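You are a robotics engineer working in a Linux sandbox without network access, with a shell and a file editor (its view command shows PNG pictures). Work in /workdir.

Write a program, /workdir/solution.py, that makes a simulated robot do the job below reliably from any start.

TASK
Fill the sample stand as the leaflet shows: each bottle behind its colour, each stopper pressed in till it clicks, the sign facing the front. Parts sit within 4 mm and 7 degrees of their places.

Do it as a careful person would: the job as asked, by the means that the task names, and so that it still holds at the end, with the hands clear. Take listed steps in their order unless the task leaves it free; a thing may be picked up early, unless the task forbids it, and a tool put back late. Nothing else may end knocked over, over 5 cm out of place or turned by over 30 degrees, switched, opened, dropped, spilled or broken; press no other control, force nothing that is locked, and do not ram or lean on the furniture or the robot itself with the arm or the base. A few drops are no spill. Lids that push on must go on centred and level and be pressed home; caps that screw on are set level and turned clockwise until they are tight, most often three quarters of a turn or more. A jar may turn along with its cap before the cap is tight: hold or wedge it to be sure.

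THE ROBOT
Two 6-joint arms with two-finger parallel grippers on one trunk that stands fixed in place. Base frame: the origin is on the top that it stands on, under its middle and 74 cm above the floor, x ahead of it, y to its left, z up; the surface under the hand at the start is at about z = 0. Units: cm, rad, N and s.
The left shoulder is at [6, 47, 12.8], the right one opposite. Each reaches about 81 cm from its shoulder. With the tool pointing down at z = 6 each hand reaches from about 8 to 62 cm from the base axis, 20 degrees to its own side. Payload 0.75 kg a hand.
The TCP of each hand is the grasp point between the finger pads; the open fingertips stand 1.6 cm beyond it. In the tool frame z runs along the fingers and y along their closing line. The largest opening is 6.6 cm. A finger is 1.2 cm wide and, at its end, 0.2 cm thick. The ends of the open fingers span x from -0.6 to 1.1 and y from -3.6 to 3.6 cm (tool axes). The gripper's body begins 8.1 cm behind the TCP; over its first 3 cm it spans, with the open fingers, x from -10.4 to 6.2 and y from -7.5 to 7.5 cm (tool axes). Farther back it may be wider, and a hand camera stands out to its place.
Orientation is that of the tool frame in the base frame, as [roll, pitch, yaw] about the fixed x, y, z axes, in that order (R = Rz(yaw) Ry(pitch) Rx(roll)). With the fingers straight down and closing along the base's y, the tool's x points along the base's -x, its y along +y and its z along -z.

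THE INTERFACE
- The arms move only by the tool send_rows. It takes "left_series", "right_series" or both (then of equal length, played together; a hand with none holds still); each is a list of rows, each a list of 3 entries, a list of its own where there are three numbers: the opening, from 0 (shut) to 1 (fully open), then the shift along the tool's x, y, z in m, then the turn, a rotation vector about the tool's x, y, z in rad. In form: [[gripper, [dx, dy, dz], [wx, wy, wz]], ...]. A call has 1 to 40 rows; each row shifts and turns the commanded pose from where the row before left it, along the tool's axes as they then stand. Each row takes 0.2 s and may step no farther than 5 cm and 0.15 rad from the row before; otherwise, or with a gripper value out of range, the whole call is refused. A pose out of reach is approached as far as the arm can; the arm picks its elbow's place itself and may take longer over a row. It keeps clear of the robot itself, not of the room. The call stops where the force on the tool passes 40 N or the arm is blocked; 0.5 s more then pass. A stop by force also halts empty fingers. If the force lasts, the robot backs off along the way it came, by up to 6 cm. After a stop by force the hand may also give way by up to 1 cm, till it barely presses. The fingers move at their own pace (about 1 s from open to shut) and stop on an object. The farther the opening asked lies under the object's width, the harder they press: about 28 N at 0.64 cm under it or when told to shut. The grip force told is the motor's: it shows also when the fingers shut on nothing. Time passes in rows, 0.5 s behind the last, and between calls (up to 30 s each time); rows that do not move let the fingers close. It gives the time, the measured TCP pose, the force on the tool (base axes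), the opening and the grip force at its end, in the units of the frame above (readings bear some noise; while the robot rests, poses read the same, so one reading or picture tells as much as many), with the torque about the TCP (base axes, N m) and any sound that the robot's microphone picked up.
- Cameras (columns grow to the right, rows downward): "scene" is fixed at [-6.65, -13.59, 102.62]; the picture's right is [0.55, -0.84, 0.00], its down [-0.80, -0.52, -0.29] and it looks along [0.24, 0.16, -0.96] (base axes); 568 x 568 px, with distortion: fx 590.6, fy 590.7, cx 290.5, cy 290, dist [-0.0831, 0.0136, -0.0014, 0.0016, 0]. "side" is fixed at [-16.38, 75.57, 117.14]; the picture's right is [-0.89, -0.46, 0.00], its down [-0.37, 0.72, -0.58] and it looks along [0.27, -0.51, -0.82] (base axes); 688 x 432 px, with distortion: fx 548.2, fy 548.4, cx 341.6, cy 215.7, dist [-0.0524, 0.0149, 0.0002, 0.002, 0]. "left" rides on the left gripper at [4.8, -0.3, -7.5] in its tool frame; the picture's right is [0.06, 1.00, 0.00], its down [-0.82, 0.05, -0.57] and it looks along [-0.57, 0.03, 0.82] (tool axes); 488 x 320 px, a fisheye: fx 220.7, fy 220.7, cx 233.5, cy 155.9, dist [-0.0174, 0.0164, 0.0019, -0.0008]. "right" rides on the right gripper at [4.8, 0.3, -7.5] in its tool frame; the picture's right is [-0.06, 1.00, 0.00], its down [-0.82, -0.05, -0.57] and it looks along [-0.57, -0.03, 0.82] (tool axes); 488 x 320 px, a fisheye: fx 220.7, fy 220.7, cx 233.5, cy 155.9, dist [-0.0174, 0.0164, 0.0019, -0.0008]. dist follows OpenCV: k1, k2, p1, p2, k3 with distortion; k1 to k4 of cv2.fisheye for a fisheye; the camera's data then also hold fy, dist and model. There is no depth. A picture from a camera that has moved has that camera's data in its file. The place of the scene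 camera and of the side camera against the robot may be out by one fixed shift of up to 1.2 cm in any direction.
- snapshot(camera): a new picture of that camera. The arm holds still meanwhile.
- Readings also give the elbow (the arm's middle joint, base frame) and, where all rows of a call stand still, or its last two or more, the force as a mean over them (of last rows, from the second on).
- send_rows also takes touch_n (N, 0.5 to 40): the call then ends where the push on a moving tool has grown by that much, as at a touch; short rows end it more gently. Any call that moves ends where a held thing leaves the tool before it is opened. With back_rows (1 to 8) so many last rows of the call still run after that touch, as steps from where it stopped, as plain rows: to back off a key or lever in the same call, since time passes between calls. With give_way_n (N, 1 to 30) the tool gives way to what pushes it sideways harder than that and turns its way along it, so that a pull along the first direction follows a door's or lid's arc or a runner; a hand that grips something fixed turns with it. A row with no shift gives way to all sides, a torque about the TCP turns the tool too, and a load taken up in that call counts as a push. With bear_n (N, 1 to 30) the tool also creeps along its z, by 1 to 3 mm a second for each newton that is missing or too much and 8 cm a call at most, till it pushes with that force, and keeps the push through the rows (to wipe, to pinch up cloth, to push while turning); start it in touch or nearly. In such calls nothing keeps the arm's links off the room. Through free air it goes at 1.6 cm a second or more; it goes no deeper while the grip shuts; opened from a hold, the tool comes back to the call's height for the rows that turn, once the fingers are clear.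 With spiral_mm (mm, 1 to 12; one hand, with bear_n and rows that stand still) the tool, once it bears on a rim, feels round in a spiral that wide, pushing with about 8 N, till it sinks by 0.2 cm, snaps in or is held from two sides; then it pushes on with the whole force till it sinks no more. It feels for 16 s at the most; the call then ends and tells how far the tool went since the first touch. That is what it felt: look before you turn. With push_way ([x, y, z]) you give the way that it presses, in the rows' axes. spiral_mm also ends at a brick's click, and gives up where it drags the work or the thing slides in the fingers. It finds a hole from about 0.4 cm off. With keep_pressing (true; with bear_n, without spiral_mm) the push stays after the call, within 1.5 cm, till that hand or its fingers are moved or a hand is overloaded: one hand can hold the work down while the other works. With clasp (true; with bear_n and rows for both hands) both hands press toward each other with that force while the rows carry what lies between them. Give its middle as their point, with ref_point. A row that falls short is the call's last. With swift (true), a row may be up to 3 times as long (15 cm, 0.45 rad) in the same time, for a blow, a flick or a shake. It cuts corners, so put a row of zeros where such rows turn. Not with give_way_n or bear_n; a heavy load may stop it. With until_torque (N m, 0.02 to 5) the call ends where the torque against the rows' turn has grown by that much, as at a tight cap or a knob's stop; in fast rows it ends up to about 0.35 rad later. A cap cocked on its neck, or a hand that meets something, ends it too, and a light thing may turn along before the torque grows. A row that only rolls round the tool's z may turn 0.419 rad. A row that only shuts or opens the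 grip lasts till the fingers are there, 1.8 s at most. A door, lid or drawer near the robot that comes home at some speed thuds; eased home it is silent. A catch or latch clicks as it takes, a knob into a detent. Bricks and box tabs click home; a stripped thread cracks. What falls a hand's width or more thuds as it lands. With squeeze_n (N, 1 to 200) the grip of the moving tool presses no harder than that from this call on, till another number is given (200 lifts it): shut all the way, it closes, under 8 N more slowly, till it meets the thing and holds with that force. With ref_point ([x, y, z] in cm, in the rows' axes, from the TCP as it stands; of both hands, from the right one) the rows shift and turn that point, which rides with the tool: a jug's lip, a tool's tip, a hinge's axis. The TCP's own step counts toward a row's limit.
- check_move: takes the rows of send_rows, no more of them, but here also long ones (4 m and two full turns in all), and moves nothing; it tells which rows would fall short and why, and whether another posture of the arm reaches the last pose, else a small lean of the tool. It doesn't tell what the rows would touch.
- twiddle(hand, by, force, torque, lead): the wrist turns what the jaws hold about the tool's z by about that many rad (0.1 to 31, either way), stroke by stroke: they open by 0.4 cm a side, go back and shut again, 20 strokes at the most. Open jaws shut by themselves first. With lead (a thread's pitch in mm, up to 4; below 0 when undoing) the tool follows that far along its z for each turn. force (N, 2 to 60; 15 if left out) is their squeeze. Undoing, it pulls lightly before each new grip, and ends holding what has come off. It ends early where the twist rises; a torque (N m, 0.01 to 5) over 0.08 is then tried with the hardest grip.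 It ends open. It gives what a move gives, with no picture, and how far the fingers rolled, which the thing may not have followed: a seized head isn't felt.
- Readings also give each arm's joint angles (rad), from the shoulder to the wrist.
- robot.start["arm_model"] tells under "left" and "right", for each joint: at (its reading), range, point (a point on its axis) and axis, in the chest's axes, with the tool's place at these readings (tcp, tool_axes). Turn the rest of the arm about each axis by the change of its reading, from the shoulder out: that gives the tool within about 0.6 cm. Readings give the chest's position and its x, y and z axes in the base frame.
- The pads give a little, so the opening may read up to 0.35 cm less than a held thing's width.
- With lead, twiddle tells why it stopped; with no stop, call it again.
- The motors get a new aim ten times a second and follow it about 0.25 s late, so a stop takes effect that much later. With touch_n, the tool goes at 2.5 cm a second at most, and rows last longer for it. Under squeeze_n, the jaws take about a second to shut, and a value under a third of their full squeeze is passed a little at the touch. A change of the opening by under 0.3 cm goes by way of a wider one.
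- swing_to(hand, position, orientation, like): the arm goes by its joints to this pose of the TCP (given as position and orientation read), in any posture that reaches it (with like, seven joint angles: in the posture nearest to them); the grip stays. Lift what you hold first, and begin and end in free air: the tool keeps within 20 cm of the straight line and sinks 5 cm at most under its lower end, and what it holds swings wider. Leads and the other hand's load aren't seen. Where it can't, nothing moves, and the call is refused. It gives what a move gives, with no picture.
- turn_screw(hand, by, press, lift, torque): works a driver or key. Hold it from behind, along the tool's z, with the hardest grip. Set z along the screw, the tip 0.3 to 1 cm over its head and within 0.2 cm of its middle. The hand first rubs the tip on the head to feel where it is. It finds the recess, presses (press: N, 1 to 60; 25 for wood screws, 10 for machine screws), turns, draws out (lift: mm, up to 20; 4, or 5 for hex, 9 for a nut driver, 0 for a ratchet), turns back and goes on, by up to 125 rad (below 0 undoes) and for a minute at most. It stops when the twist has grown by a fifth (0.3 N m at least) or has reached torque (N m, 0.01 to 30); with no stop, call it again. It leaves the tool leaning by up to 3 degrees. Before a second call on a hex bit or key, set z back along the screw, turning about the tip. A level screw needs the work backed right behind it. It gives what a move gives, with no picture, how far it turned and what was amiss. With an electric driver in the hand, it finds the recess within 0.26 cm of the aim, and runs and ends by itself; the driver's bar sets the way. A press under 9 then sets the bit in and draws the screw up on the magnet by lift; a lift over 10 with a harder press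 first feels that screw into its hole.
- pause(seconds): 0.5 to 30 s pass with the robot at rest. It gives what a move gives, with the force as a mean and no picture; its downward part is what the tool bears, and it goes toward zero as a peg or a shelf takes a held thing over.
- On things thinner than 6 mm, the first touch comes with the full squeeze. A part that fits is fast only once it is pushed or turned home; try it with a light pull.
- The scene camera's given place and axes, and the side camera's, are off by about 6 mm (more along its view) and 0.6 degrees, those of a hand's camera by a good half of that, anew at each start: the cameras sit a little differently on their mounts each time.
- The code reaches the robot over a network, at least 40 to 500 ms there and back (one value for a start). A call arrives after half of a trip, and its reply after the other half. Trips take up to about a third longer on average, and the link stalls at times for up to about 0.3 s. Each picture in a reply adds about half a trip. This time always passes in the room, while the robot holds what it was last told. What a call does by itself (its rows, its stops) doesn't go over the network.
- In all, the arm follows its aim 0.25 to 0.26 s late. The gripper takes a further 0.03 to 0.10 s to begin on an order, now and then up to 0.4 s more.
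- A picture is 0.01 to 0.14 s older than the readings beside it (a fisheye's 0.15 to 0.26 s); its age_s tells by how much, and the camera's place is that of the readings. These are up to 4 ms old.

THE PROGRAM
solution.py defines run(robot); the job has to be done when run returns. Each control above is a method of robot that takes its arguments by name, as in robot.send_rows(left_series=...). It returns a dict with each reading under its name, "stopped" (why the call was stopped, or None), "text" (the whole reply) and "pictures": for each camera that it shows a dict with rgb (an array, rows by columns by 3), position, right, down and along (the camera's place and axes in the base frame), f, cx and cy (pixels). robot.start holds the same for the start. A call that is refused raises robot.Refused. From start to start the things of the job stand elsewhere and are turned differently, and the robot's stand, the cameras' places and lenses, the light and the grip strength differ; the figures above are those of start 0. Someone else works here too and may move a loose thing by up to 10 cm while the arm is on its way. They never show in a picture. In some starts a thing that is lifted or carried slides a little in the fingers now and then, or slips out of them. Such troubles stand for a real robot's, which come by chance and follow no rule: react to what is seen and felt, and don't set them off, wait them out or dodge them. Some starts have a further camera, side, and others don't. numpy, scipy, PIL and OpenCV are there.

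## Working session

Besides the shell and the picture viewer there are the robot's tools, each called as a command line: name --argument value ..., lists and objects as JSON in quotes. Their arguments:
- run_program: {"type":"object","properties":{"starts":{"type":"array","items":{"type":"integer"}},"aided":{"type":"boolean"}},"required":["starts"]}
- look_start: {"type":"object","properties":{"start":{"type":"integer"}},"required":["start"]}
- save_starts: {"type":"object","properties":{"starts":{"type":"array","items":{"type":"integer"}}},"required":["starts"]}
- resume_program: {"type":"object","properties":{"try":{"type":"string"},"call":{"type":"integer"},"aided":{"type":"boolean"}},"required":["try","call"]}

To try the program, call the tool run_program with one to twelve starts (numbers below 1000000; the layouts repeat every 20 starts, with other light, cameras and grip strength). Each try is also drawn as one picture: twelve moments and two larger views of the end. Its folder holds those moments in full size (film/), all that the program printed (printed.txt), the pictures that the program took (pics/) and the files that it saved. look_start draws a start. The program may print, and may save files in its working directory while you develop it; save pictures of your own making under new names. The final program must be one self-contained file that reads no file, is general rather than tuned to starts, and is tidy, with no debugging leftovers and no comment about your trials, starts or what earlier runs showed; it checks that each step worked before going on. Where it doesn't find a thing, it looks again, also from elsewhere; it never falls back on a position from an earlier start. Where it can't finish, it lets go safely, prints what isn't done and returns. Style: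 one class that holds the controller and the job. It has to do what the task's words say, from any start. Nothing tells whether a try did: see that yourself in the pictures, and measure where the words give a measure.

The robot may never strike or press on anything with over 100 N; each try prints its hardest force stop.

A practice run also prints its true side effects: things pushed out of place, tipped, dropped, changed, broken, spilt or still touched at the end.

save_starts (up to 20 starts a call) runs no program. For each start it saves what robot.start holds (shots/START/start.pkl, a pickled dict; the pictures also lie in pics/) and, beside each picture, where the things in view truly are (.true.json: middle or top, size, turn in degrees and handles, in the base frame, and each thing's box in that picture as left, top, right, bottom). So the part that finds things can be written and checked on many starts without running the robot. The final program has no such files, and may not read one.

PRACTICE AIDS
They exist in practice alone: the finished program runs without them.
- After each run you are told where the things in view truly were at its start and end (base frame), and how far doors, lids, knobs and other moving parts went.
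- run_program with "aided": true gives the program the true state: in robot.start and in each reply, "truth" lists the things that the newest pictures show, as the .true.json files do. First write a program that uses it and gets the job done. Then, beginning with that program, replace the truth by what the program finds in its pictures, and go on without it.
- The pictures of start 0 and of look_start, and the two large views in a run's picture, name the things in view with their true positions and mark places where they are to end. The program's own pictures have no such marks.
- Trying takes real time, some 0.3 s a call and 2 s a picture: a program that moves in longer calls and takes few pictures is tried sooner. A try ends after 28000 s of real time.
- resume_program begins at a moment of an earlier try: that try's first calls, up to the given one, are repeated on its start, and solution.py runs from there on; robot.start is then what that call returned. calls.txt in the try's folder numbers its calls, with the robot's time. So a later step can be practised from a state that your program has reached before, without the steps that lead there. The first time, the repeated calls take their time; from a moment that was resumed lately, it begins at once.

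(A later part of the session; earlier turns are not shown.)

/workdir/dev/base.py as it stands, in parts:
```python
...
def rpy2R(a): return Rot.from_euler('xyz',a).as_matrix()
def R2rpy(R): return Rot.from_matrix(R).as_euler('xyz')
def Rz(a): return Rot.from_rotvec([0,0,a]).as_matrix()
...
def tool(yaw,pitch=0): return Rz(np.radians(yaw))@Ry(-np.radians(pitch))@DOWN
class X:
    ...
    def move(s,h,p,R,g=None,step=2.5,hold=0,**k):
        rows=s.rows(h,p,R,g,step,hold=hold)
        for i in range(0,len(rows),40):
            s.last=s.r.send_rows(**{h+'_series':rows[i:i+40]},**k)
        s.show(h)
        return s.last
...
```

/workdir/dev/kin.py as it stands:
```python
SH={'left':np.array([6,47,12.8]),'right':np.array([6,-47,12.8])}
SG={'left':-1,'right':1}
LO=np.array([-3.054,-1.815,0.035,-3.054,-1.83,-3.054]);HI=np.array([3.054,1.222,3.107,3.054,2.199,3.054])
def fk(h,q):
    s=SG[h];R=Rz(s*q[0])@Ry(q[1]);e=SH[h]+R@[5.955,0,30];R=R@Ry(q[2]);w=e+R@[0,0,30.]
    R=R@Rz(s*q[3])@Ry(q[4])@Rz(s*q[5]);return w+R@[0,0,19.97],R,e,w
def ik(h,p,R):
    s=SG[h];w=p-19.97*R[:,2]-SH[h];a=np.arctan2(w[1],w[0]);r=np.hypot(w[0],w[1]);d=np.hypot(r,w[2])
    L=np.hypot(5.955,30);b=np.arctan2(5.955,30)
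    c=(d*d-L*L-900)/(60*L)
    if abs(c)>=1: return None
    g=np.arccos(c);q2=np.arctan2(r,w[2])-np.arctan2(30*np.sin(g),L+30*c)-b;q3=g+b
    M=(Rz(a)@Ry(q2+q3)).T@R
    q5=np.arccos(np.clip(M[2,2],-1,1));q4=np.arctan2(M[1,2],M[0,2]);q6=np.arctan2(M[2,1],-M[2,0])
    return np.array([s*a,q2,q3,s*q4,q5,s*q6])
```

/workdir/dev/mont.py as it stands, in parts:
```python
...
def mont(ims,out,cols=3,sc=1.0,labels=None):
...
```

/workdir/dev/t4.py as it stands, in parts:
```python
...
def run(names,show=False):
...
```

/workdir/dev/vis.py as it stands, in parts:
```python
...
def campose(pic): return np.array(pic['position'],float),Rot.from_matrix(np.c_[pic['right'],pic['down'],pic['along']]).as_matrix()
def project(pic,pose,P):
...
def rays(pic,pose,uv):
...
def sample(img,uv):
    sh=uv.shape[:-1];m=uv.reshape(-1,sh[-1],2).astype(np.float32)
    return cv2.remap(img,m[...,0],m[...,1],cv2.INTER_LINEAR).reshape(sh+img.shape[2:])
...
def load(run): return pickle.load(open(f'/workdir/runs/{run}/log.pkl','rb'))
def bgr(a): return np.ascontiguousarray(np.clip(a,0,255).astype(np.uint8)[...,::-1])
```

View /workdir/v/a.png

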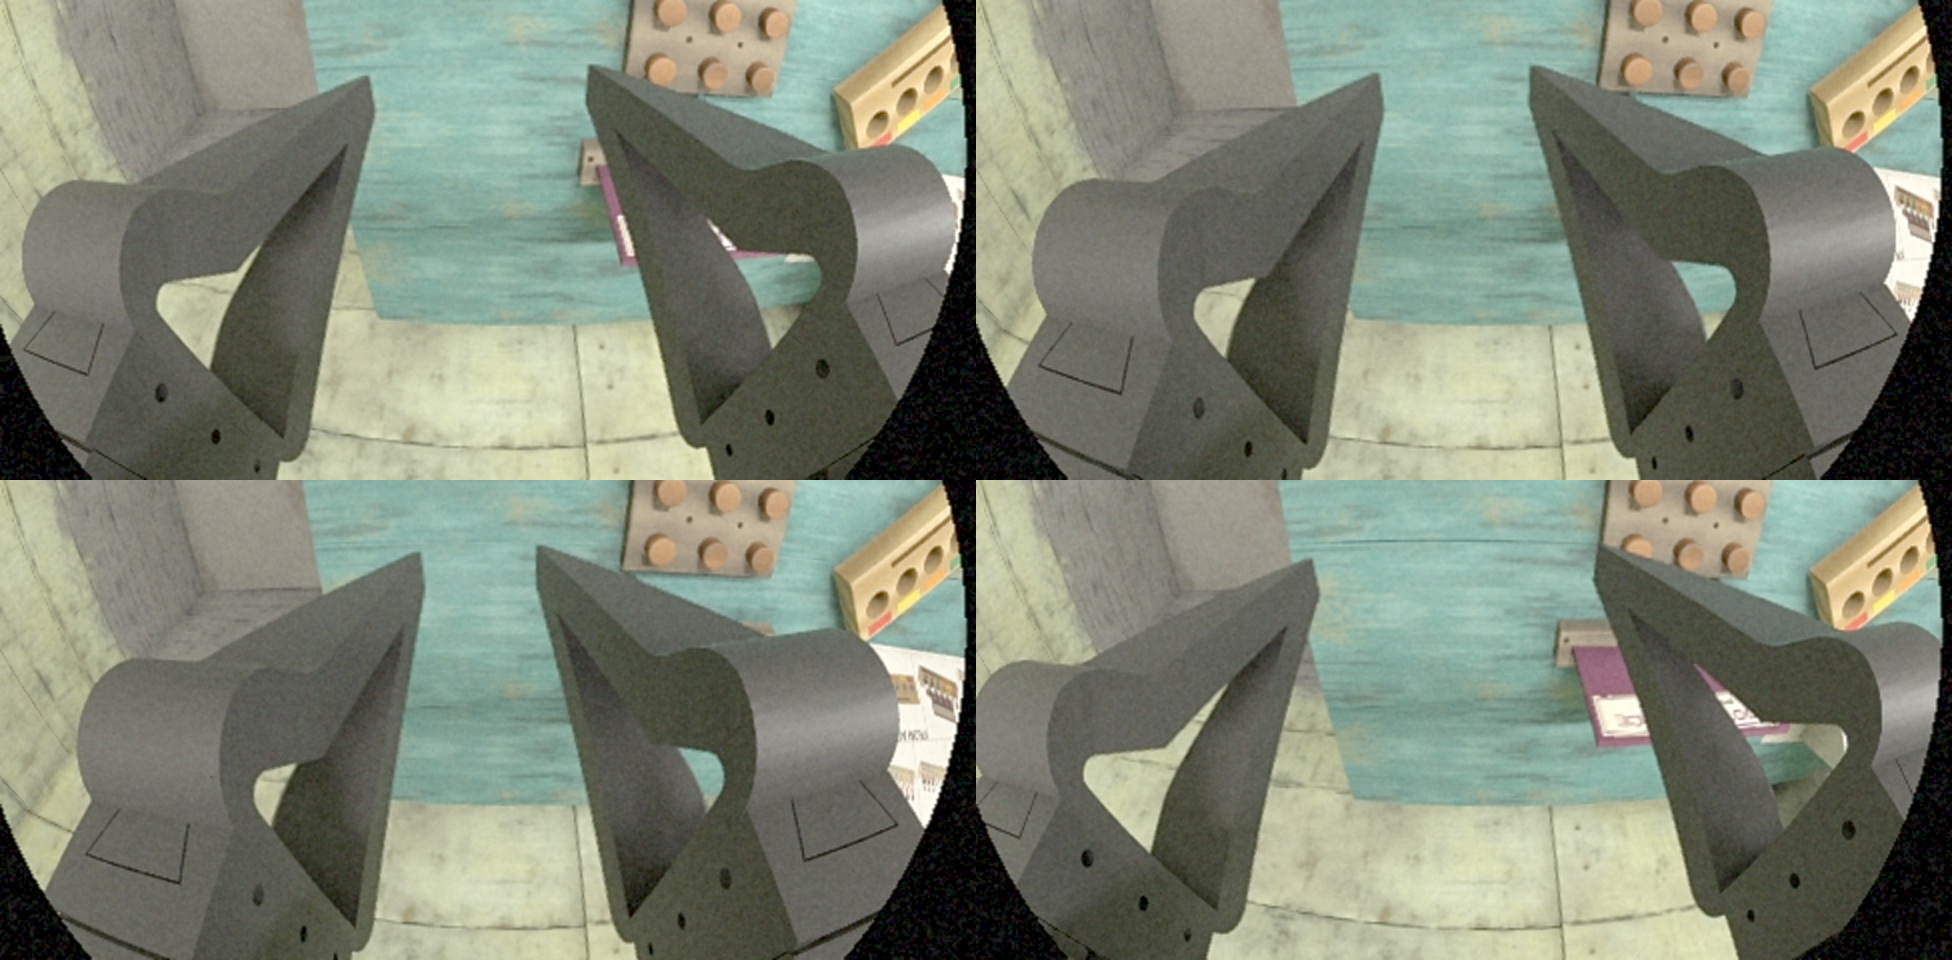

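```bash
cd /workdir; cat > dev/t8.py <<'EOF'
import sys; sys.path.insert(0,'/workdir/dev')
from vis import *; from mont import mont
def mount(pic,rd,h):
    p,R=campose(pic);T=Rot.from_euler('xyz',rd[h+'_orientation']).as_matrix();return T.T@(p-rd[h+'_position']),T.T@R
V=[];MT={'left':[],'right':[]}
for s in range(20):
    st=pickle.load(open(f'shots/{s}/start.pkl','rb'))
    for h in MT:
        m=mount(st['pictures'][h],st,h);MT[h].append(m);V.append(((s,h),st['pictures'][h],st[h+'_width']))
for h in MT:
    P=np.array([m[0] for m in MT[h]]);Rm=Rot.from_matrix([m[1] for m in MT[h]]);print(h,P.mean(0),P.std(0),Rm.mean().as_matrix().T.round(4).tolist(),np.degrees((Rm*Rm.mean().inv()).magnitude().max()));MT[h]=(P.mean(0),Rm.mean().as_matrix())
for s in (1,3,5,11,14,18):
    for l in load(f'003_start{s}'):
        if l.get('tag')=='grip' and l['rd'][l['h']+'_width']>0.5: V.append(((s,l['h']),l['pic'],l['rd'][l['h']+'_width']))
pic=[v for v in V if v[0]==(3,'right')][0][1];po=MT['right']
def ony(uv,y): d=rays(pic,po,uv);return po[0]+d*(y-po[0][1])/d[1]
for uv,y in (((168,119.5),-3.4),((172,136),-3.3),((134.5,296),-3.3),((64.5,174),-5.8),((311,113),3.4),((309,130),3.3),((360.5,290),3.3),((399.5,154),5.8)): print(ony(uv,y))
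pickle.dump((V,MT),open('dev/fing.pkl','wb'))
EOF
python3 dev/t8.py
```

```text
left [ 4.809 -0.281 -7.548] [0.07  0.056 0.024] [[0.0597, 0.9982, 0.0003], [-0.8166, 0.049, -0.5751], [-0.5741, 0.034, 0.818]] 0.18305878014919355
right [ 4.8    0.301 -7.442] [0.067 0.056 0.018] [[-0.0598, 0.9982, 0.0003], [-0.8164, -0.0487, -0.5754], [-0.5743, -0.0346, 0.8179]] 0.14887327699390399
[ 0.21  -3.4    2.684]
[-0.669 -3.3    2.458]
[-1.907 -3.3   -5.474]
[ 1.163 -5.8   -2.859]
[0.975 3.4   0.921]
[0.289 3.3   0.651]
[-0.758  3.3   -5.915]
[ 1.025  5.8   -2.439]
```

```bash
cd /workdir; cat > dev/t9.py <<'EOF'
import sys; sys.path.insert(0,'/workdir/dev')
from vis import *
exec(open('dev/base.py').read());exec(open('dev/kin.py').read())
for h in('left','right'):
    A=[];B=[];C=[]
    for s in range(20):
        st=pickle.load(open(f'shots/{s}/start.pkl','rb'));m=st['arm_model'][h];p,R=campose(st['pictures'][h])
        T=Rot.from_matrix(np.array(m['tool_axes']).T).as_matrix();A.append(np.r_[T.T@(p-m['tcp']-[0,0,12.8]),np.degrees(Rot.from_matrix(T.T@R).as_rotvec())])
        t,T,_,_=fk(h,np.delete(m['at'],2));B.append(np.r_[T.T@(p-t),np.degrees(Rot.from_matrix(T.T@R).as_rotvec())])
    for s in (1,3,5,11):
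        for l in load(f'003_start{s}'):
            if l['h']!=h: continue
            p,R=campose(l['pic']);T=rpy2R(l['rd'][h+'_orientation']);C.append(np.r_[T.T@(p-l['rd'][h+'_position']),np.degrees(Rot.from_matrix(T.T@R).as_rotvec())])
    for X in(A,B,C): print(h,np.mean(X,0),np.std(X,0))
print({(tuple(p['dist']),p['f'],p['cx'],p['cy'],p['rgb'].shape) for s in range(20) for c,p in pickle.load(open(f'shots/{s}/start.pkl','rb'))['pictures'].items() if c in('left','right')})
EOF
python3 dev/t9.py
```

```text
left [  4.81   -0.286  -7.547 -28.068 -26.475  83.623] [0.067 0.052 0.022 0.049 0.057 0.036]
left [  4.808  -0.29   -7.542 -28.108 -26.497  83.572] [0.067 0.053 0.022 0.049 0.056 0.037]
left [  4.765  -0.28   -7.539 -28.072 -26.466  83.639] [0.06  0.051 0.024 0.072 0.079 0.05 ]
right [  4.8     0.294  -7.448 -26.857 -28.556  90.204] [0.063 0.055 0.016 0.048 0.055 0.037]
right [  4.797   0.299  -7.441 -26.885 -28.603  90.239] [0.064 0.056 0.017 0.047 0.056 0.037]
right [  4.803   0.271  -7.453 -26.857 -28.521  90.228] [0.054 0.057 0.023 0.08  0.072 0.047]
{((np.float64(-0.0174), np.float64(0.0164), np.float64(0.0019), np.float64(-0.0008)), 220.7, 233.5, 155.9, (320, 488, 3))}
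```

```bash
cd /workdir; cat > dev/t5.py <<'EOF'
import sys; sys.path.insert(0,'/workdir/dev')
from t4 import *
import t4
MT={}
for h in SH:
    E=[d for d in D if d['h']==h]
    MT[h]=(np.mean([rpy2R(d['rpy']).T@(d['read'][0]-d['tcp']) for d in E],0),Rot.from_matrix([rpy2R(d['rpy']).T@d['read'][1] for d in E]).mean().as_matrix())
    print(h,MT[h][0],MT[h][1].T.round(4).tolist())
for d in D: d['r0']=d['read']
for mode in ('cam','tool','joint','avg'):
    for d in D:
        p,R=(d['tcp'],rpy2R(d['rpy'])) if mode!='joint' else fk(d['h'],d['q'])[:2];m=MT[d['h']];t=(p+R@m[0],R@m[1])
        d['read']=d['r0'] if mode=='cam' else t if mode!='avg' else ((t[0]+d['r0'][0])/2,Rot.from_matrix([t[1],d['r0'][1]]).mean().as_matrix())
    print(mode,end=' ');run(['q','b6','cam','sag'])
EOF
python3 dev/t5.py
```

```text
left [ 4.765 -0.292 -7.541] [[0.0596, 0.9982, 0.0002], [-0.8166, 0.0489, -0.5751], [-0.5741, 0.0341, 0.8181]]
right [ 4.812  0.287 -7.456] [[-0.06, 0.9982, -0.0001], [-0.8167, -0.0491, -0.5749], [-0.5739, -0.0344, 0.8182]]
cam ['q', 'b6', 'cam', 'sag'] pos [0.104 0.095 0.061] rot [0.375 0.412 0.1  ] chi 2.4
tool ['q', 'b6', 'cam', 'sag'] pos [0.108 0.093 0.063] rot [0.372 0.407 0.108] chi 2.3
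joint ['q', 'b6', 'cam', 'sag'] pos [0.111 0.096 0.072] rot [0.382 0.4   0.111] chi 3.6
avg ['q', 'b6', 'cam', 'sag'] pos [0.106 0.093 0.061] rot [0.373 0.409 0.101] chi 2.2
```

```bash
cd /workdir; cat > dev/t10.py <<'EOF'
import sys; sys.path.insert(0,'/workdir/dev')
from vis import *; from mont import mont
V,MT=pickle.load(open('dev/fing.pkl','rb'))
keys=sorted({v[0] for v in V})
# corners: A(tip,+x) B(tip,-x) C(inner base) D(outer)
g=np.array([0.6,0.0,1.6, -0.6,0,1.6, -1.3,0,-5.7, 1.1,2.5,-2.6, 0.6,0.15,1.6])
def pts(g,w):
    A,B,C,D,E=g.reshape(5,3);P=[];T=[]
    for s in(-1,1):
        for a,b,ts,sg in((A,B,np.linspace(.2,.8,6),1),(B,C,np.linspace(.05,.9,22),1),(E,D,np.linspace(.06,.85,18),-1)):
            f=lambda x:(x+[0,w/2,0])*[1,s,1]
            P+=[f(a+t*(b-a)) for t in ts];T+=[(f(b)-f(a))*s*sg]*len(ts)
    return np.array(P),np.array(T)
def pose(k,x): return MT[k[1]][0]+x[:3],Rot.from_rotvec(x[3:]).as_matrix()@MT[k[1]][1]
def seek(pic,po,P,T,w):
    img=cv2.GaussianBlur(pic['rgb'].astype(np.float32).mean(2),(0,0),0.7)
    uv=project(pic,po,P);t=project(pic,po,P+1e-3*T)-uv;n=np.c_[-t[:,1],t[:,0]];n/=np.linalg.norm(n,axis=1,keepdims=True)
    s=np.arange(-w-1,w+1.01,.5);pr=sample(img,uv[:,None]+s[None,:,None]*n[:,None]);gd=pr[:,2:]-pr[:,:-2];sc=gd/(pr[:,:-2]+20)
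    k=sc[:,1:-1].argmax(1)+1;i=np.arange(len(P))
    for _ in range(2): k=np.clip(k+(gd[i,k+1]>gd[i,k]),1,gd.shape[1]-2)
    a,b,c=gd[i,k-1],gd[i,k],gd[i,k+1];off=s[1:-1][k]+np.clip(.25*(a-c)/np.minimum(a-2*b+c,-1e-6),-.5,.5)
    return uv+off[:,None]*n,n,(b>4)&(pr[i,np.maximum(k-3,0)]<75)
X={k:np.zeros(6) for k in keys};g0=g.copy();sg=np.array([1,.001,1, 1,.001,1, 1,.3,.001, 1,1,.001,1,.3,.001])
for it,w in enumerate((20,20,14,10,7,5,3,3,2,2)):
    n=15+6*len(keys);H=np.zeros((n,n));b=np.zeros(n);RS=[]
    for k,pic,wd in V:
        x=X[k];P,T=pts(g,wd);e,nn,ok=seek(pic,pose(k,x),P,T,w)
        f=lambda g,x:np.sum((project(pic,pose(k,x),pts(g,wd)[0])-e)*nn,1)[ok];r=f(g,x)
        J=np.stack([(f(g+d*1e-4,x)-r)/1e-4 for d in np.eye(15)]+[(f(g,x+d*1e-4)-r)/1e-4 for d in np.eye(6)],1);W=1/(1+(r/(.25*w))**2)
        if it<3: J[:,:15]=0
        ix=np.r_[np.arange(15),15+6*keys.index(k)+np.arange(6)];H[np.ix_(ix,ix)]+=J.T@(J*W[:,None]);b[ix]+=J.T@(W*r);RS.append(np.median(abs(r))*1.48)
    sig=np.r_[sg,np.tile([.2]*3+[.004]*3,len(keys))];cur=np.r_[g-g0,np.concatenate([X[k] for k in keys])]
    d=-np.linalg.solve(H+np.diag(1/sig**2),b+cur/sig**2);g=g+d[:15]
    for i,k in enumerate(keys): X[k]=X[k]+d[15+6*i:21+6*i]
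    print(w,np.median(RS).round(2),np.max(RS).round(2))
print(g.reshape(5,3));A=np.array(list(X.values()));print(A.mean(0),A.std(0),abs(A).max(0))
for k in keys:
    if k[0] in(1,3,5,11,14,18): print(k,X[k][:3],np.degrees(X[k][3:]))
ims=[]
for k,pic,wd in [V[0],V[7],V[43],V[60]]:
    im=cv2.resize(bgr(pic['rgb'][90:,50:420]*1.5),None,fx=2,fy=2)
    for u in project(pic,pose(k,X[k]),pts(g,wd)[0]): cv2.circle(im,tuple(((u-[50,90])*2+.5).round().astype(int).tolist()),1,(0,0,255),-1)
    ims.append(im)
mont(ims,'v/a.png',2)
EOF
python3 dev/t10.py
```

```text
20 8.16 19.19
20 2.04 10.17
14 1.76 3.19
10 1.63 2.63
7 0.58 1.51
5 0.22 0.97
3 0.2 0.38
3 0.2 0.42
2 0.2 0.36
2 0.2 0.38
[[ 0.628 -0.     1.481]
 [-0.112 -0.     1.488]
 [-2.704  0.726 -5.7  ]
 [ 1.697  1.973 -2.6  ]
 [ 0.858  0.121  1.6  ]]
[ 0.     0.029 -0.001 -0.001 -0.    -0.001] [0.251 0.199 0.34  0.003 0.002 0.003] [0.658 0.671 0.762 0.009 0.004 0.007]
(1, 'left') [ 0.161  0.165 -0.265] [-0.159  0.178  0.138]
(1, 'right') [ 0.658  0.182 -0.237] [-0.101 -0.045 -0.254]
(3, 'left') [-0.151 -0.039  0.42 ] [-0.055  0.032 -0.18 ]
(3, 'right') [ 0.1   -0.236 -0.141] [0.312 0.234 0.037]
(5, 'left') [ 0.345 -0.277 -0.419] [-0.213 -0.034 -0.057]
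(5, 'right') [-0.214 -0.261  0.737] [ 0.25   0.137 -0.278]
(11, 'left') [-0.018  0.14  -0.157] [-0.488  0.019 -0.149]
(11, 'right') [-0.014  0.062  0.217] [ 0.12  -0.237 -0.232]
(14, 'left') [ 0.15   0.2   -0.083] [-0.305  0.075 -0.111]
(14, 'right') [-0.098  0.043 -0.155] [ 0.116  0.041 -0.173]
(18, 'left') [0.076 0.093 0.056] [-0.123  0.092 -0.14 ]
(18, 'right') [0.066 0.289 0.148] [-0.087  0.146  0.355]
```

View /workdir/v/a.png

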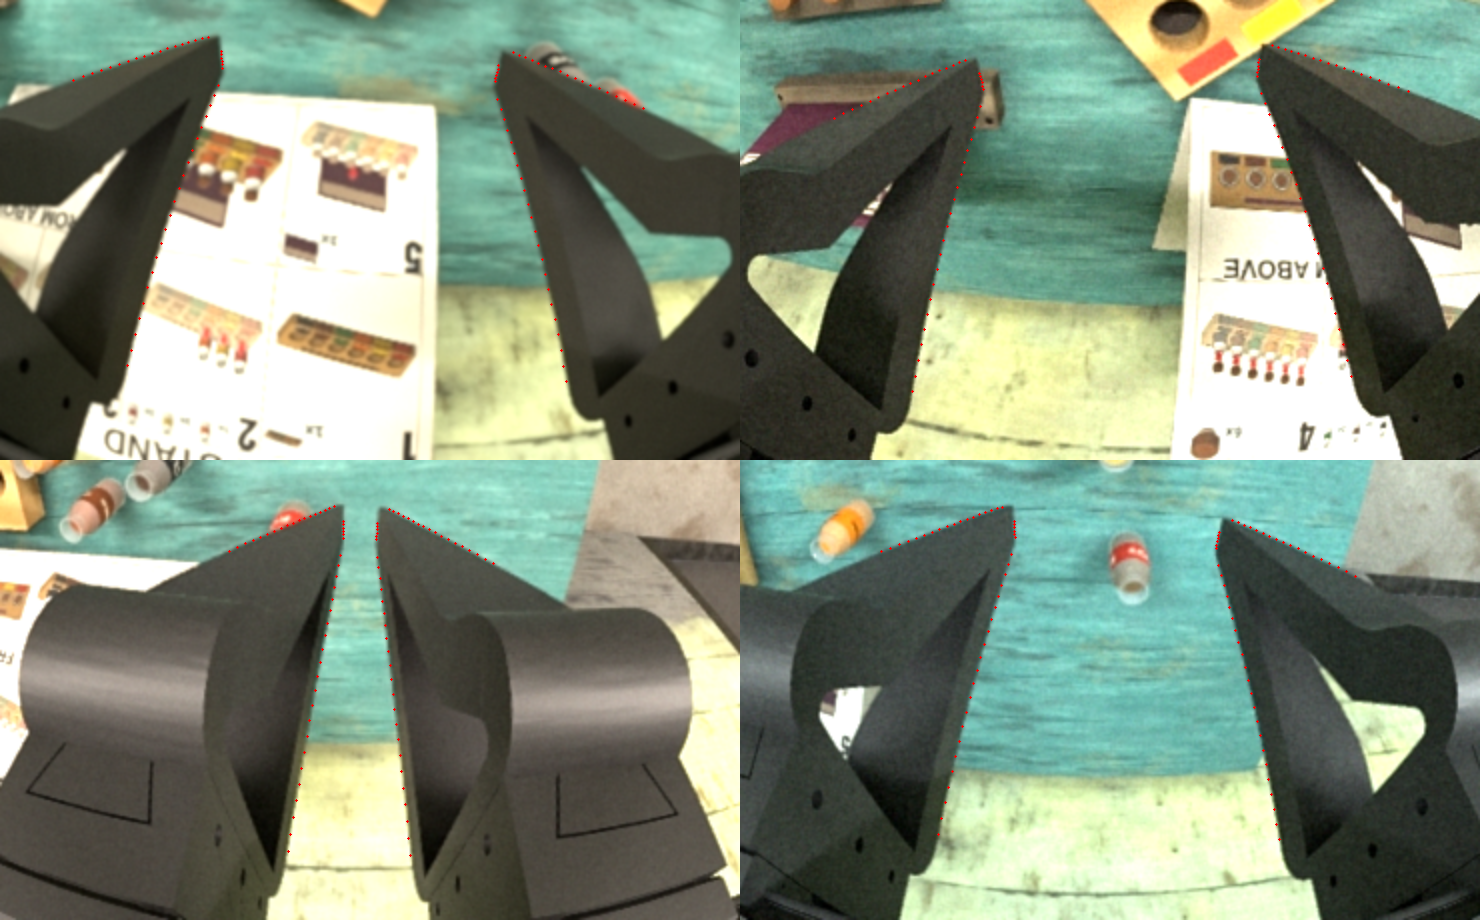

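```bash
cd /workdir
cat > dev/e3.py <<'EOF'
def run(robot):
    x=X(robot); out=open('out.txt','w'); h='right'
    def show(tag):
        p,R=x.pose(h); c,C=x.cmd[h]; L=x.last
        ex={k:v for k,v in L.items() if not k.startswith(('left','right_','chest','right j','truth','text','pictures')) and k!='t' and v}
        print(tag,L['t'],'cmd',np.round(c,2),'p',np.round(p,2),'dq',np.round((ik(h,p,R)-ik(h,c,C))*1000).astype(int),'F',L[h+'_wrist_force'],ex,file=out)
    X.show=lambda s,h:None
    x.move('left',[26,52,30],tool(0))
    def swing(p,R):
        x.last=robot.swing_to(hand=h,position=list(map(float,p)),orientation=R2rpy(R).tolist(),like=x.last[h+'_joint angles']); x.cmd[h]=(np.array(p,float),R); show('swing')
    R=tool(50); P=np.array([30,-5,15.]); swing(P+[0,0,5],R)
    x.move(h,P,R); show('down')
    for i in range(2): x.last=robot.pause(seconds=2); show('pause')
    rad=Rz(np.arctan2(42,24))
    for ax in range(3):
        for s in [.2,.4,.6,.8,.6,.4,.2,0,-.2,-.4,-.6,0]:
            x.move(h,P+rad[:,ax]*s,R); show(f'ax{ax} {s}')
    for k in range(4):
        off=np.array([[0,0,0],[.1,0,0],[0,.1,0],[-.1,-.1,0]])[k]
        rows=x.rows(h,P+off+rad@[0,1.5,2.5],R)+x.rows(h,P+off+[0,0,2],R,step=.75)+x.rows(h,P+off,R,step=.5)
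        x.last=robot.send_rows(right_series=rows); show('approach')
    for k in range(4): x.move(h,P-[0,0,k+1],R,step=.3); show('desc')
    for k in range(3):
        rows=[]
        for i in range(12): rows+=x.rows(h,P+(1-i/12)*0.9*(-1)**i*(rad@[.8,.6,1]),R)
        rows+=x.rows(h,P,R); x.last=robot.send_rows(right_series=rows); show('dither')
        x.move(h,P+np.random.uniform(-2,2,3),R)
    P=np.array([17,-14,4.]); x.move(h,P+[0,0,10],R,g=0); x.move(h,P,R); show('low')
    for tn in (3,6):
        x.move(h,P-[0,0,5],R,step=.3,touch_n=tn); show('touch'); print(x.last['text'][:200],file=out)
        x.last=robot.send_rows(right_series=[[0,[0,0,0],[0,0,0]]]*3); show('zero')
        x.last=robot.send_rows(right_series=[[0,[0,0,-.01],[0,0,0]]]*3); show('up3')
        swing(P,R)
    x.move(h,P-[0,0,1.5],R); show('near')
    x.move(h,P-[0,0,1.5],R,hold=8,bear_n=5); show('bear')
    x.move(h,P-[0,0,1.5],R,hold=8,bear_n=15); show('bear')
    x.last=robot.send_rows(right_series=[[0,[0,0,0],[0,0,0]]]*3); show('zero')
    x.last=robot.send_rows(right_series=[[0,[0,0,-.01],[0,0,0]]]*3); show('up3')
    swing(P+[0,0,15],R)
    x.move(h,[45,5,19],R); print(x.last['text'],file=out)
    out.close()
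EOF
cat dev/base.py dev/kin.py dev/e3.py > solution.py
```

```text
(no output)
```

run_program --starts '[3]'

```text
start 3: the program ran to its end; ended at 109 s after 72 calls; force stops 0; side effects: none; picture: runs/004_start3/film.png
truly, at the start (base frame, cm): sample stand middle [30.7, 2.4, 2.0], turned 130.0 degrees; root bottle middle [38.9, 45.1, 4.1], turned -3.0 degrees; ginger bottle middle [26.1, 38.0, 4.1], turned -34.0 degrees; turmeric bottle middle [42.7, 27.5, 4.1], turned 0.0 degrees; galangal bottle middle [33.1, 38.1, 4.1], turned -22.0 degrees; cinnamon bottle middle [31.0, 26.4, 4.1], turned -19.0 degrees; clove bottle middle [40.2, 36.9, 4.1], turned 7.0 degrees; market sign middle [47.0, -32.0, 7.7], turned -90.0 degrees; cork stopper middle [30.2, -26.5, 2.0], turned -90.0 degrees; cork stopper middle [35.8, -26.5, 2.0], turned -90.0 degrees; cork stopper middle [30.2, -32.0, 2.0], turned -90.0 degrees; cork stopper middle [35.8, -32.0, 2.0], turned -90.0 degrees; cork stopper middle [30.2, -37.5, 2.0], turned -90.0 degrees; cork stopper middle [35.8, -37.5, 2.0], turned -90.0 degrees; stand leaflet middle [58.7, 14.5, 13.3], turned -96.0 degrees
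truly, at the end (base frame, cm): sample stand middle [30.7, 2.4, 2.0], turned 130.0 degrees; root bottle middle [38.9, 45.1, 4.1], turned -3.0 degrees; ginger bottle middle [26.1, 38.0, 4.1], turned -34.0 degrees; turmeric bottle middle [42.7, 27.5, 4.1], turned 0.0 degrees; galangal bottle middle [33.1, 38.1, 4.1], turned -22.0 degrees; cinnamon bottle middle [31.0, 26.4, 4.1], turned -19.0 degrees; clove bottle middle [40.2, 36.9, 4.1], turned 7.0 degrees; market sign middle [47.0, -32.0, 7.7], turned -90.0 degrees; cork stopper middle [30.2, -26.5, 2.0], turned -90.0 degrees; cork stopper middle [35.8, -26.5, 2.0], turned -90.0 degrees; cork stopper middle [30.2, -32.0, 2.0], turned -90.0 degrees; cork stopper middle [35.8, -32.0, 2.0], turned -90.0 degrees; cork stopper middle [30.2, -37.5, 2.0], turned -90.0 degrees; cork stopper middle [35.8, -37.5, 2.0], turned -90.0 degrees; stand leaflet middle [58.7, 14.5, 13.3], turned -96.0 degrees
```

```bash
cd /workdir; cat runs/004_start3/out.txt | grep -v "^left_\|^chest" | sed 's/  */ /g' | cut -c1-260
```

```text
swing 5.7 cmd [30. -5. 20.] p [30.01 -5.36 19.06] dq [-3 5 24 -1 -4 10] F [-2.7, -4.9, -1.6] {}
down 6.8 cmd [30. -5. 15.] p [30.19 -5.12 14.57] dq [-5 10 -1 0 3 7] F [-0.4, -0.4, 1.6] {}
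pause 9.6 cmd [30. -5. 15.] p [30.15 -5.15 14.41] dq [-5 9 5 1 -2 7] F [1.1, 0.1, 1.4] {}
pause 12.4 cmd [30. -5. 15.] p [30.11 -5.17 14.36] dq [-3 10 6 -1 -1 9] F [-0.2, -0.9, 1.5] {}
ax0 0.2 13.4 cmd [30.1 -4.83 15. ] p [30.13 -5.17 14.14] dq [-4 7 18 0 -5 8] F [-1.1, -4.3, -0.4] {}
ax0 0.4 14.4 cmd [30.2 -4.65 15. ] p [30.21 -4.99 14.13] dq [-4 8 16 0 -3 6] F [-3.2, -5.5, -1.3] {}
ax0 0.6 15.4 cmd [30.3 -4.48 15. ] p [30.29 -4.81 14.12] dq [-3 8 17 0 -3 7] F [-3.2, -5.9, -1.7] {}
ax0 0.8 16.4 cmd [30.4 -4.31 15. ] p [30.38 -4.67 14.1 ] dq [-4 6 20 0 -5 6] F [-3.5, -4.8, -0.7] {}
ax0 0.6 17.4 cmd [30.3 -4.48 15. ] p [30.4 -4.63 14.09] dq [-3 15 6 0 -2 7] F [1.1, 1.5, 1.6] {}
ax0 0.4 18.4 cmd [30.2 -4.65 15. ] p [30.35 -4.74 13.78] dq [-3 23 3 -1 -2 7] F [2.3, 3.4, 1.1] {}
ax0 0.2 19.4 cmd [30.1 -4.83 15. ] p [30.22 -4.96 13.38] dq [-4 31 4 0 1 6] F [3.6, 5.6, 0.2] {}
ax0 0 20.4 cmd [30. -5. 15.] p [30.1 -5.15 13.28] dq [-3 31 8 0 -3 7] F [2.8, 5.7, 1.0] {}
ax0 -0.2 21.4 cmd [29.9 -5.17 15. ] p [30.02 -5.29 13.34] dq [-3 32 4 0 0 7] F [4.0, 6.6, 0.4] {}
ax0 -0.4 22.4 cmd [29.8 -5.35 15. ] p [29.92 -5.44 13.41] dq [-3 32 1 0 2 7] F [3.2, 6.2, 1.1] {}
ax0 -0.6 23.4 cmd [29.7 -5.52 15. ] p [29.83 -5.57 13.4 ] dq [-3 34 -1 0 2 7] F [3.8, 6.3, 0.5] {}
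ax0 0 24.4 cmd [30. -5. 15.] p [29.93 -5.38 13.89] dq [-2 10 21 -1 -4 9] F [-2.0, -4.4, -0.4] {}
ax1 0.2 25.3 cmd [29.83 -4.9 15. ] p [29.89 -5.32 13.97] dq [-5 10 19 -1 -4 4] F [-3.2, -4.4, -2.0] {}
ax1 0.4 26.3 cmd [29.65 -4.8 15. ] p [29.77 -5.24 13.97] dq [-7 10 19 0 -4 -2] F [-1.4, -3.2, -0.4] {}
ax1 0.6 27.3 cmd [29.48 -4.7 15. ] p [29.6 -5.12 13.99] dq [-6 10 17 0 -3 -2] F [-1.8, -4.1, -1.4] {}
ax1 0.8 28.3 cmd [29.31 -4.6 15. ] p [29.42 -5.02 13.98] dq [-6 10 19 0 -5 -2] F [-2.3, -5.1, -1.0] {}
ax1 0.6 29.3 cmd [29.48 -4.7 15. ] p [29.44 -4.98 13.98] dq [-2 10 18 0 -7 1] F [0.2, 0.0, 1.0] {}
ax1 0.4 30.3 cmd [29.65 -4.8 15. ] p [29.44 -4.97 13.98] dq [ 2 10 18 0 -7 5] F [-1.4, -2.0, -0.5] {}
ax1 0.2 31.3 cmd [29.83 -4.9 15. ] p [29.45 -4.97 13.98] dq [ 6 10 17 0 -6 9] F [-0.4, -0.8, 0.4] {}
ax1 0 32.3 cmd [30. -5. 15.] p [29.67 -5.11 14. ] dq [ 5 11 15 1 -3 8] F [-2.0, -3.2, -0.9] {}
ax1 -0.2 33.2 cmd [30.17 -5.1 15. ] p [29.81 -5.18 14. ] dq [ 5 12 15 1 -3 9] F [-3.0, -3.2, -0.6] {}
ax1 -0.4 34.3 cmd [30.35 -5.2 15. ] p [30. -5.28 14.02] dq [ 5 12 14 1 -2 9] F [-1.3, -1.7, -0.5] {}
ax1 -0.6 35.3 cmd [30.52 -5.3 15. ] p [30.12 -5.36 14.01] dq [ 6 11 15 1 -3 10] F [-2.2, -3.2, -1.7] {}
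ax1 0 36.3 cmd [30. -5. 15.] p [30.11 -5.37 14.02] dq [-6 11 15 1 -3 -2] F [-2.4, -5.1, -1.0] {}
ax2 0.2 37.3 cmd [30. -5. 15.2] p [30.12 -5.38 14.1 ] dq [-6 12 18 1 -5 -2] F [-1.7, -4.9, -1.4] {}
ax2 0.4 38.3 cmd [30. -5. 15.4] p [30.09 -5.38 14.23] dq [-6 13 19 1 -5 -4] F [-2.6, -5.7, -2.0] {}
ax2 0.6 39.3 cmd [30. -5. 15.6] p [30.09 -5.37 14.37] dq [-5 13 20 -1 -6 -3] F [-1.4, -5.3, -1.8] {}
ax2 0.8 40.4 cmd [30. -5. 15.8] p [30.07 -5.41 14.54] dq [-6 13 21 0 -6 -4] F [-2.1, -3.2, -1.4] {}
ax2 0.6 41.4 cmd [30. -5. 15.6] p [30.12 -5.29 14.54] dq [-5 14 12 1 -2 -3] F [0.6, -0.7, -0.2] {}
ax2 0.4 42.4 cmd [30. -5. 15.4] p [30.18 -5.18 14.53] dq [-5 13 7 -1 -3 -4] F [1.4, 2.5, 0.9] {}
ax2 0.2 43.4 cmd [30. -5. 15.2] p [30.17 -5.19 14.32] dq [-5 13 8 -1 -4 -4] F [1.7, 2.9, 2.1] {}
ax2 0 44.4 cmd [30. -5. 15.] p [30.14 -5.23 14.2 ] dq [-5 11 9 -1 -3 -4] F [1.4, 1.7, 1.9] {}
ax2 -0.2 45.4 cmd [30. -5. 14.8] p [30.14 -5.25 13.9 ] dq [-5 11 13 -1 -6 -4] F [0.7, 2.7, 2.0] {}
ax2 -0.4 46.4 cmd [30. -5. 14.6] p [30.13 -5.25 13.77] dq [-5 11 11 -1 -4 -4] F [1.1, 1.6, 2.2] {}
ax2 -0.6 47.4 cmd [30. -5. 14.4] p [30.11 -5.21 13.68] dq [-5 10 8 1 -2 -4] F [1.3, 1.2, 1.6] {}
ax2 0 48.4 cmd [30. -5. 15.] p [29.98 -5.44 13.68] dq [-4 13 23 0 -6 -2] F [-1.5, -3.4, -1.7] {}
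approach 51.0 cmd [30. -5. 15.] p [29.83 -4.97 14.32] dq [ 4 12 4 -1 0 7] F [0.7, 1.2, 1.5] {}
approach 53.5 cmd [30.1 -5. 15. ] p [29.9 -4.94 14.54] dq [ 4 10 -2 1 5 6] F [0.2, 0.8, 2.0] {}
approach 56.1 cmd [30. -4.9 15. ] p [29.72 -4.84 14.41] dq [5 9 5 1 0 7] F [-0.4, 1.0, 1.4] {}
approach 58.7 cmd [29.9 -5.1 15. ] p [29.71 -5.07 14.04] dq [ 3 19 2 1 2 6] F [1.2, 2.6, 1.6] {}
desc 60.3 cmd [30. -5. 14.] p [29.85 -4.91 13.58] dq [ 3 11 -4 1 5 6] F [0.0, 0.7, 2.1] {}
desc 61.9 cmd [30. -5. 13.] p [29.88 -4.89 12.58] dq [ 3 13 -6 1 6 6] F [-0.7, -0.1, 2.9] {}
desc 63.5 cmd [30. -5. 12.] p [29.86 -4.97 11.57] dq [ 3 10 -2 1 4 6] F [-0.1, -0.2, 1.3] {}
desc 65.1 cmd [30. -5. 11.] p [29.84 -4.99 10.47] dq [ 3 12 -1 -1 4 8] F [0.6, 0.3, 2.1] {}
dither 68.7 cmd [30. -5. 15.] p [29.81 -5.13 13.53] dq [ 2 26 7 0 4 4] F [-0.1, 0.8, -0.6] {}
dither 73.2 cmd [30. -5. 15.] p [29.89 -5.12 13.63] dq [ 1 22 10 0 -2 -1] F [0.7, 0.8, -0.7] {}
dither 77.8 cmd [30. -5. 15.] p [29.8 -5.06 13.66] dq [ 3 24 6 0 2 5] F [-0.6, 0.3, 0.0] {}
low 82.6 cmd [ 17. -14. 4.] p [ 17.26 -14.12 3.8 ] dq [-8 7 -2 -1 3 -7] F [0.2, -0.2, 1.2] {}
touch 85.4 cmd [ 17. -14. -1.] p [ 17.21 -14.13 1.57] dq [ -6 -59 -24 -2 88 -6] F [-0.8, -0.2, 0.5] {'stopped': "stopped in row 10 (right hand): the force on the tool changed by as much as was asked; the commanded pose now lies on the row's line, as far along 
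t: 85.4
zero 86.8 cmd [ 17. -14. -1.] p [ 17.24 -14.14 1.57] dq [ -6 -58 -24 -5 88 -5] F [0.2, -1.3, 0.5] {}
up3 88.3 cmd [ 17. -14. -1.] p [ 17.06 -14.48 3.97] dq [ -4 -109 -51 -4 184 -6] F [0.6, -0.2, -2.9] {}
swing 89.3 cmd [ 17. -14. 4.] p [ 17.16 -14.2 3.81] dq [-4 5 1 -4 3 -3] F [0.8, 0.0, 1.9] {}
touch 92.1 cmd [ 17. -14. -1.] p [ 17.14 -14.21 1.55] dq [ -3 -60 -21 -6 88 -2] F [-1.2, -0.1, 1.6] {'stopped': "stopped in row 10 (right hand): the force on the tool changed by as much as was asked; the commanded pose now lies on the row's line, as far along 
t: 92.1
zero 93.5 cmd [ 17. -14. -1.] p [ 17.16 -14.22 1.56] dq [ -3 -60 -22 -8 89 -2] F [0.0, 0.3, 0.9] {}
up3 94.9 cmd [ 17. -14. -1.] p [ 17.04 -14.53 3.97] dq [ -2 -110 -50 -8 185 0] F [0.5, 0.0, -2.8] {}
swing 95.9 cmd [ 17. -14. 4.] p [ 17.1 -14.18 3.78] dq [-2 5 1 -4 2 -2] F [0.6, -0.3, 2.8] {}
near 96.9 cmd [ 17. -14. 2.5] p [ 17.08 -14.21 2.32] dq [-2 4 2 -5 3 -1] F [0.2, 0.6, 2.1] {}
bear 99.5 cmd [ 17. -14. 2.5] p [ 17.12 -14.16 1.56] dq [ -3 22 7 -5 -21 -2] F [1.9, 1.2, 2.5] {}
bear 102.1 cmd [ 17. -14. 2.5] p [ 17.13 -14.17 1.56] dq [ -3 20 11 -5 -26 -1] F [-0.2, -2.5, 14.0] {}
zero 103.5 cmd [ 17. -14. 2.5] p [ 17.13 -14.17 1.56] dq [ -3 20 11 -5 -26 -1] F [-0.2, -3.9, 14.3] {}
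up3 104.9 cmd [ 17. -14. 2.5] p [ 16.88 -14.78 3.17] dq [ -2 -15 -5 -3 57 -3] F [0.0, -0.3, -2.3] {}
swing 106.4 cmd [ 17. -14. 19.] p [ 16.9 -14.23 17.64] dq [ 2 22 20 -2 -6 -2] F [-0.6, 1.5, -1.7] {}
t: 109.2
right_position: [35.58, -1.1, 17.98]
right_orientation: [-3.138, -0.025, -2.269]
right_wrist_force: [-2.0, -2.5, -0.5]
right_moment: [0.08, -0.01, -0.04]
right_width: 0.0
right_gripper_force: 23.9
right_joint angles: [0.998, 0.918, 0.0, 0.253, 0.0, 1.995, 0.124]
right_elbow: [20.89, -23.91, 26.31]
right hand out of reach, approached as far as the arm can: row 10 (row 10: the arm is stretched; short by 1.6 cm and 0.0 rad)
right joints allow a turn about the tool's z of: [2.793, -3.142]
```

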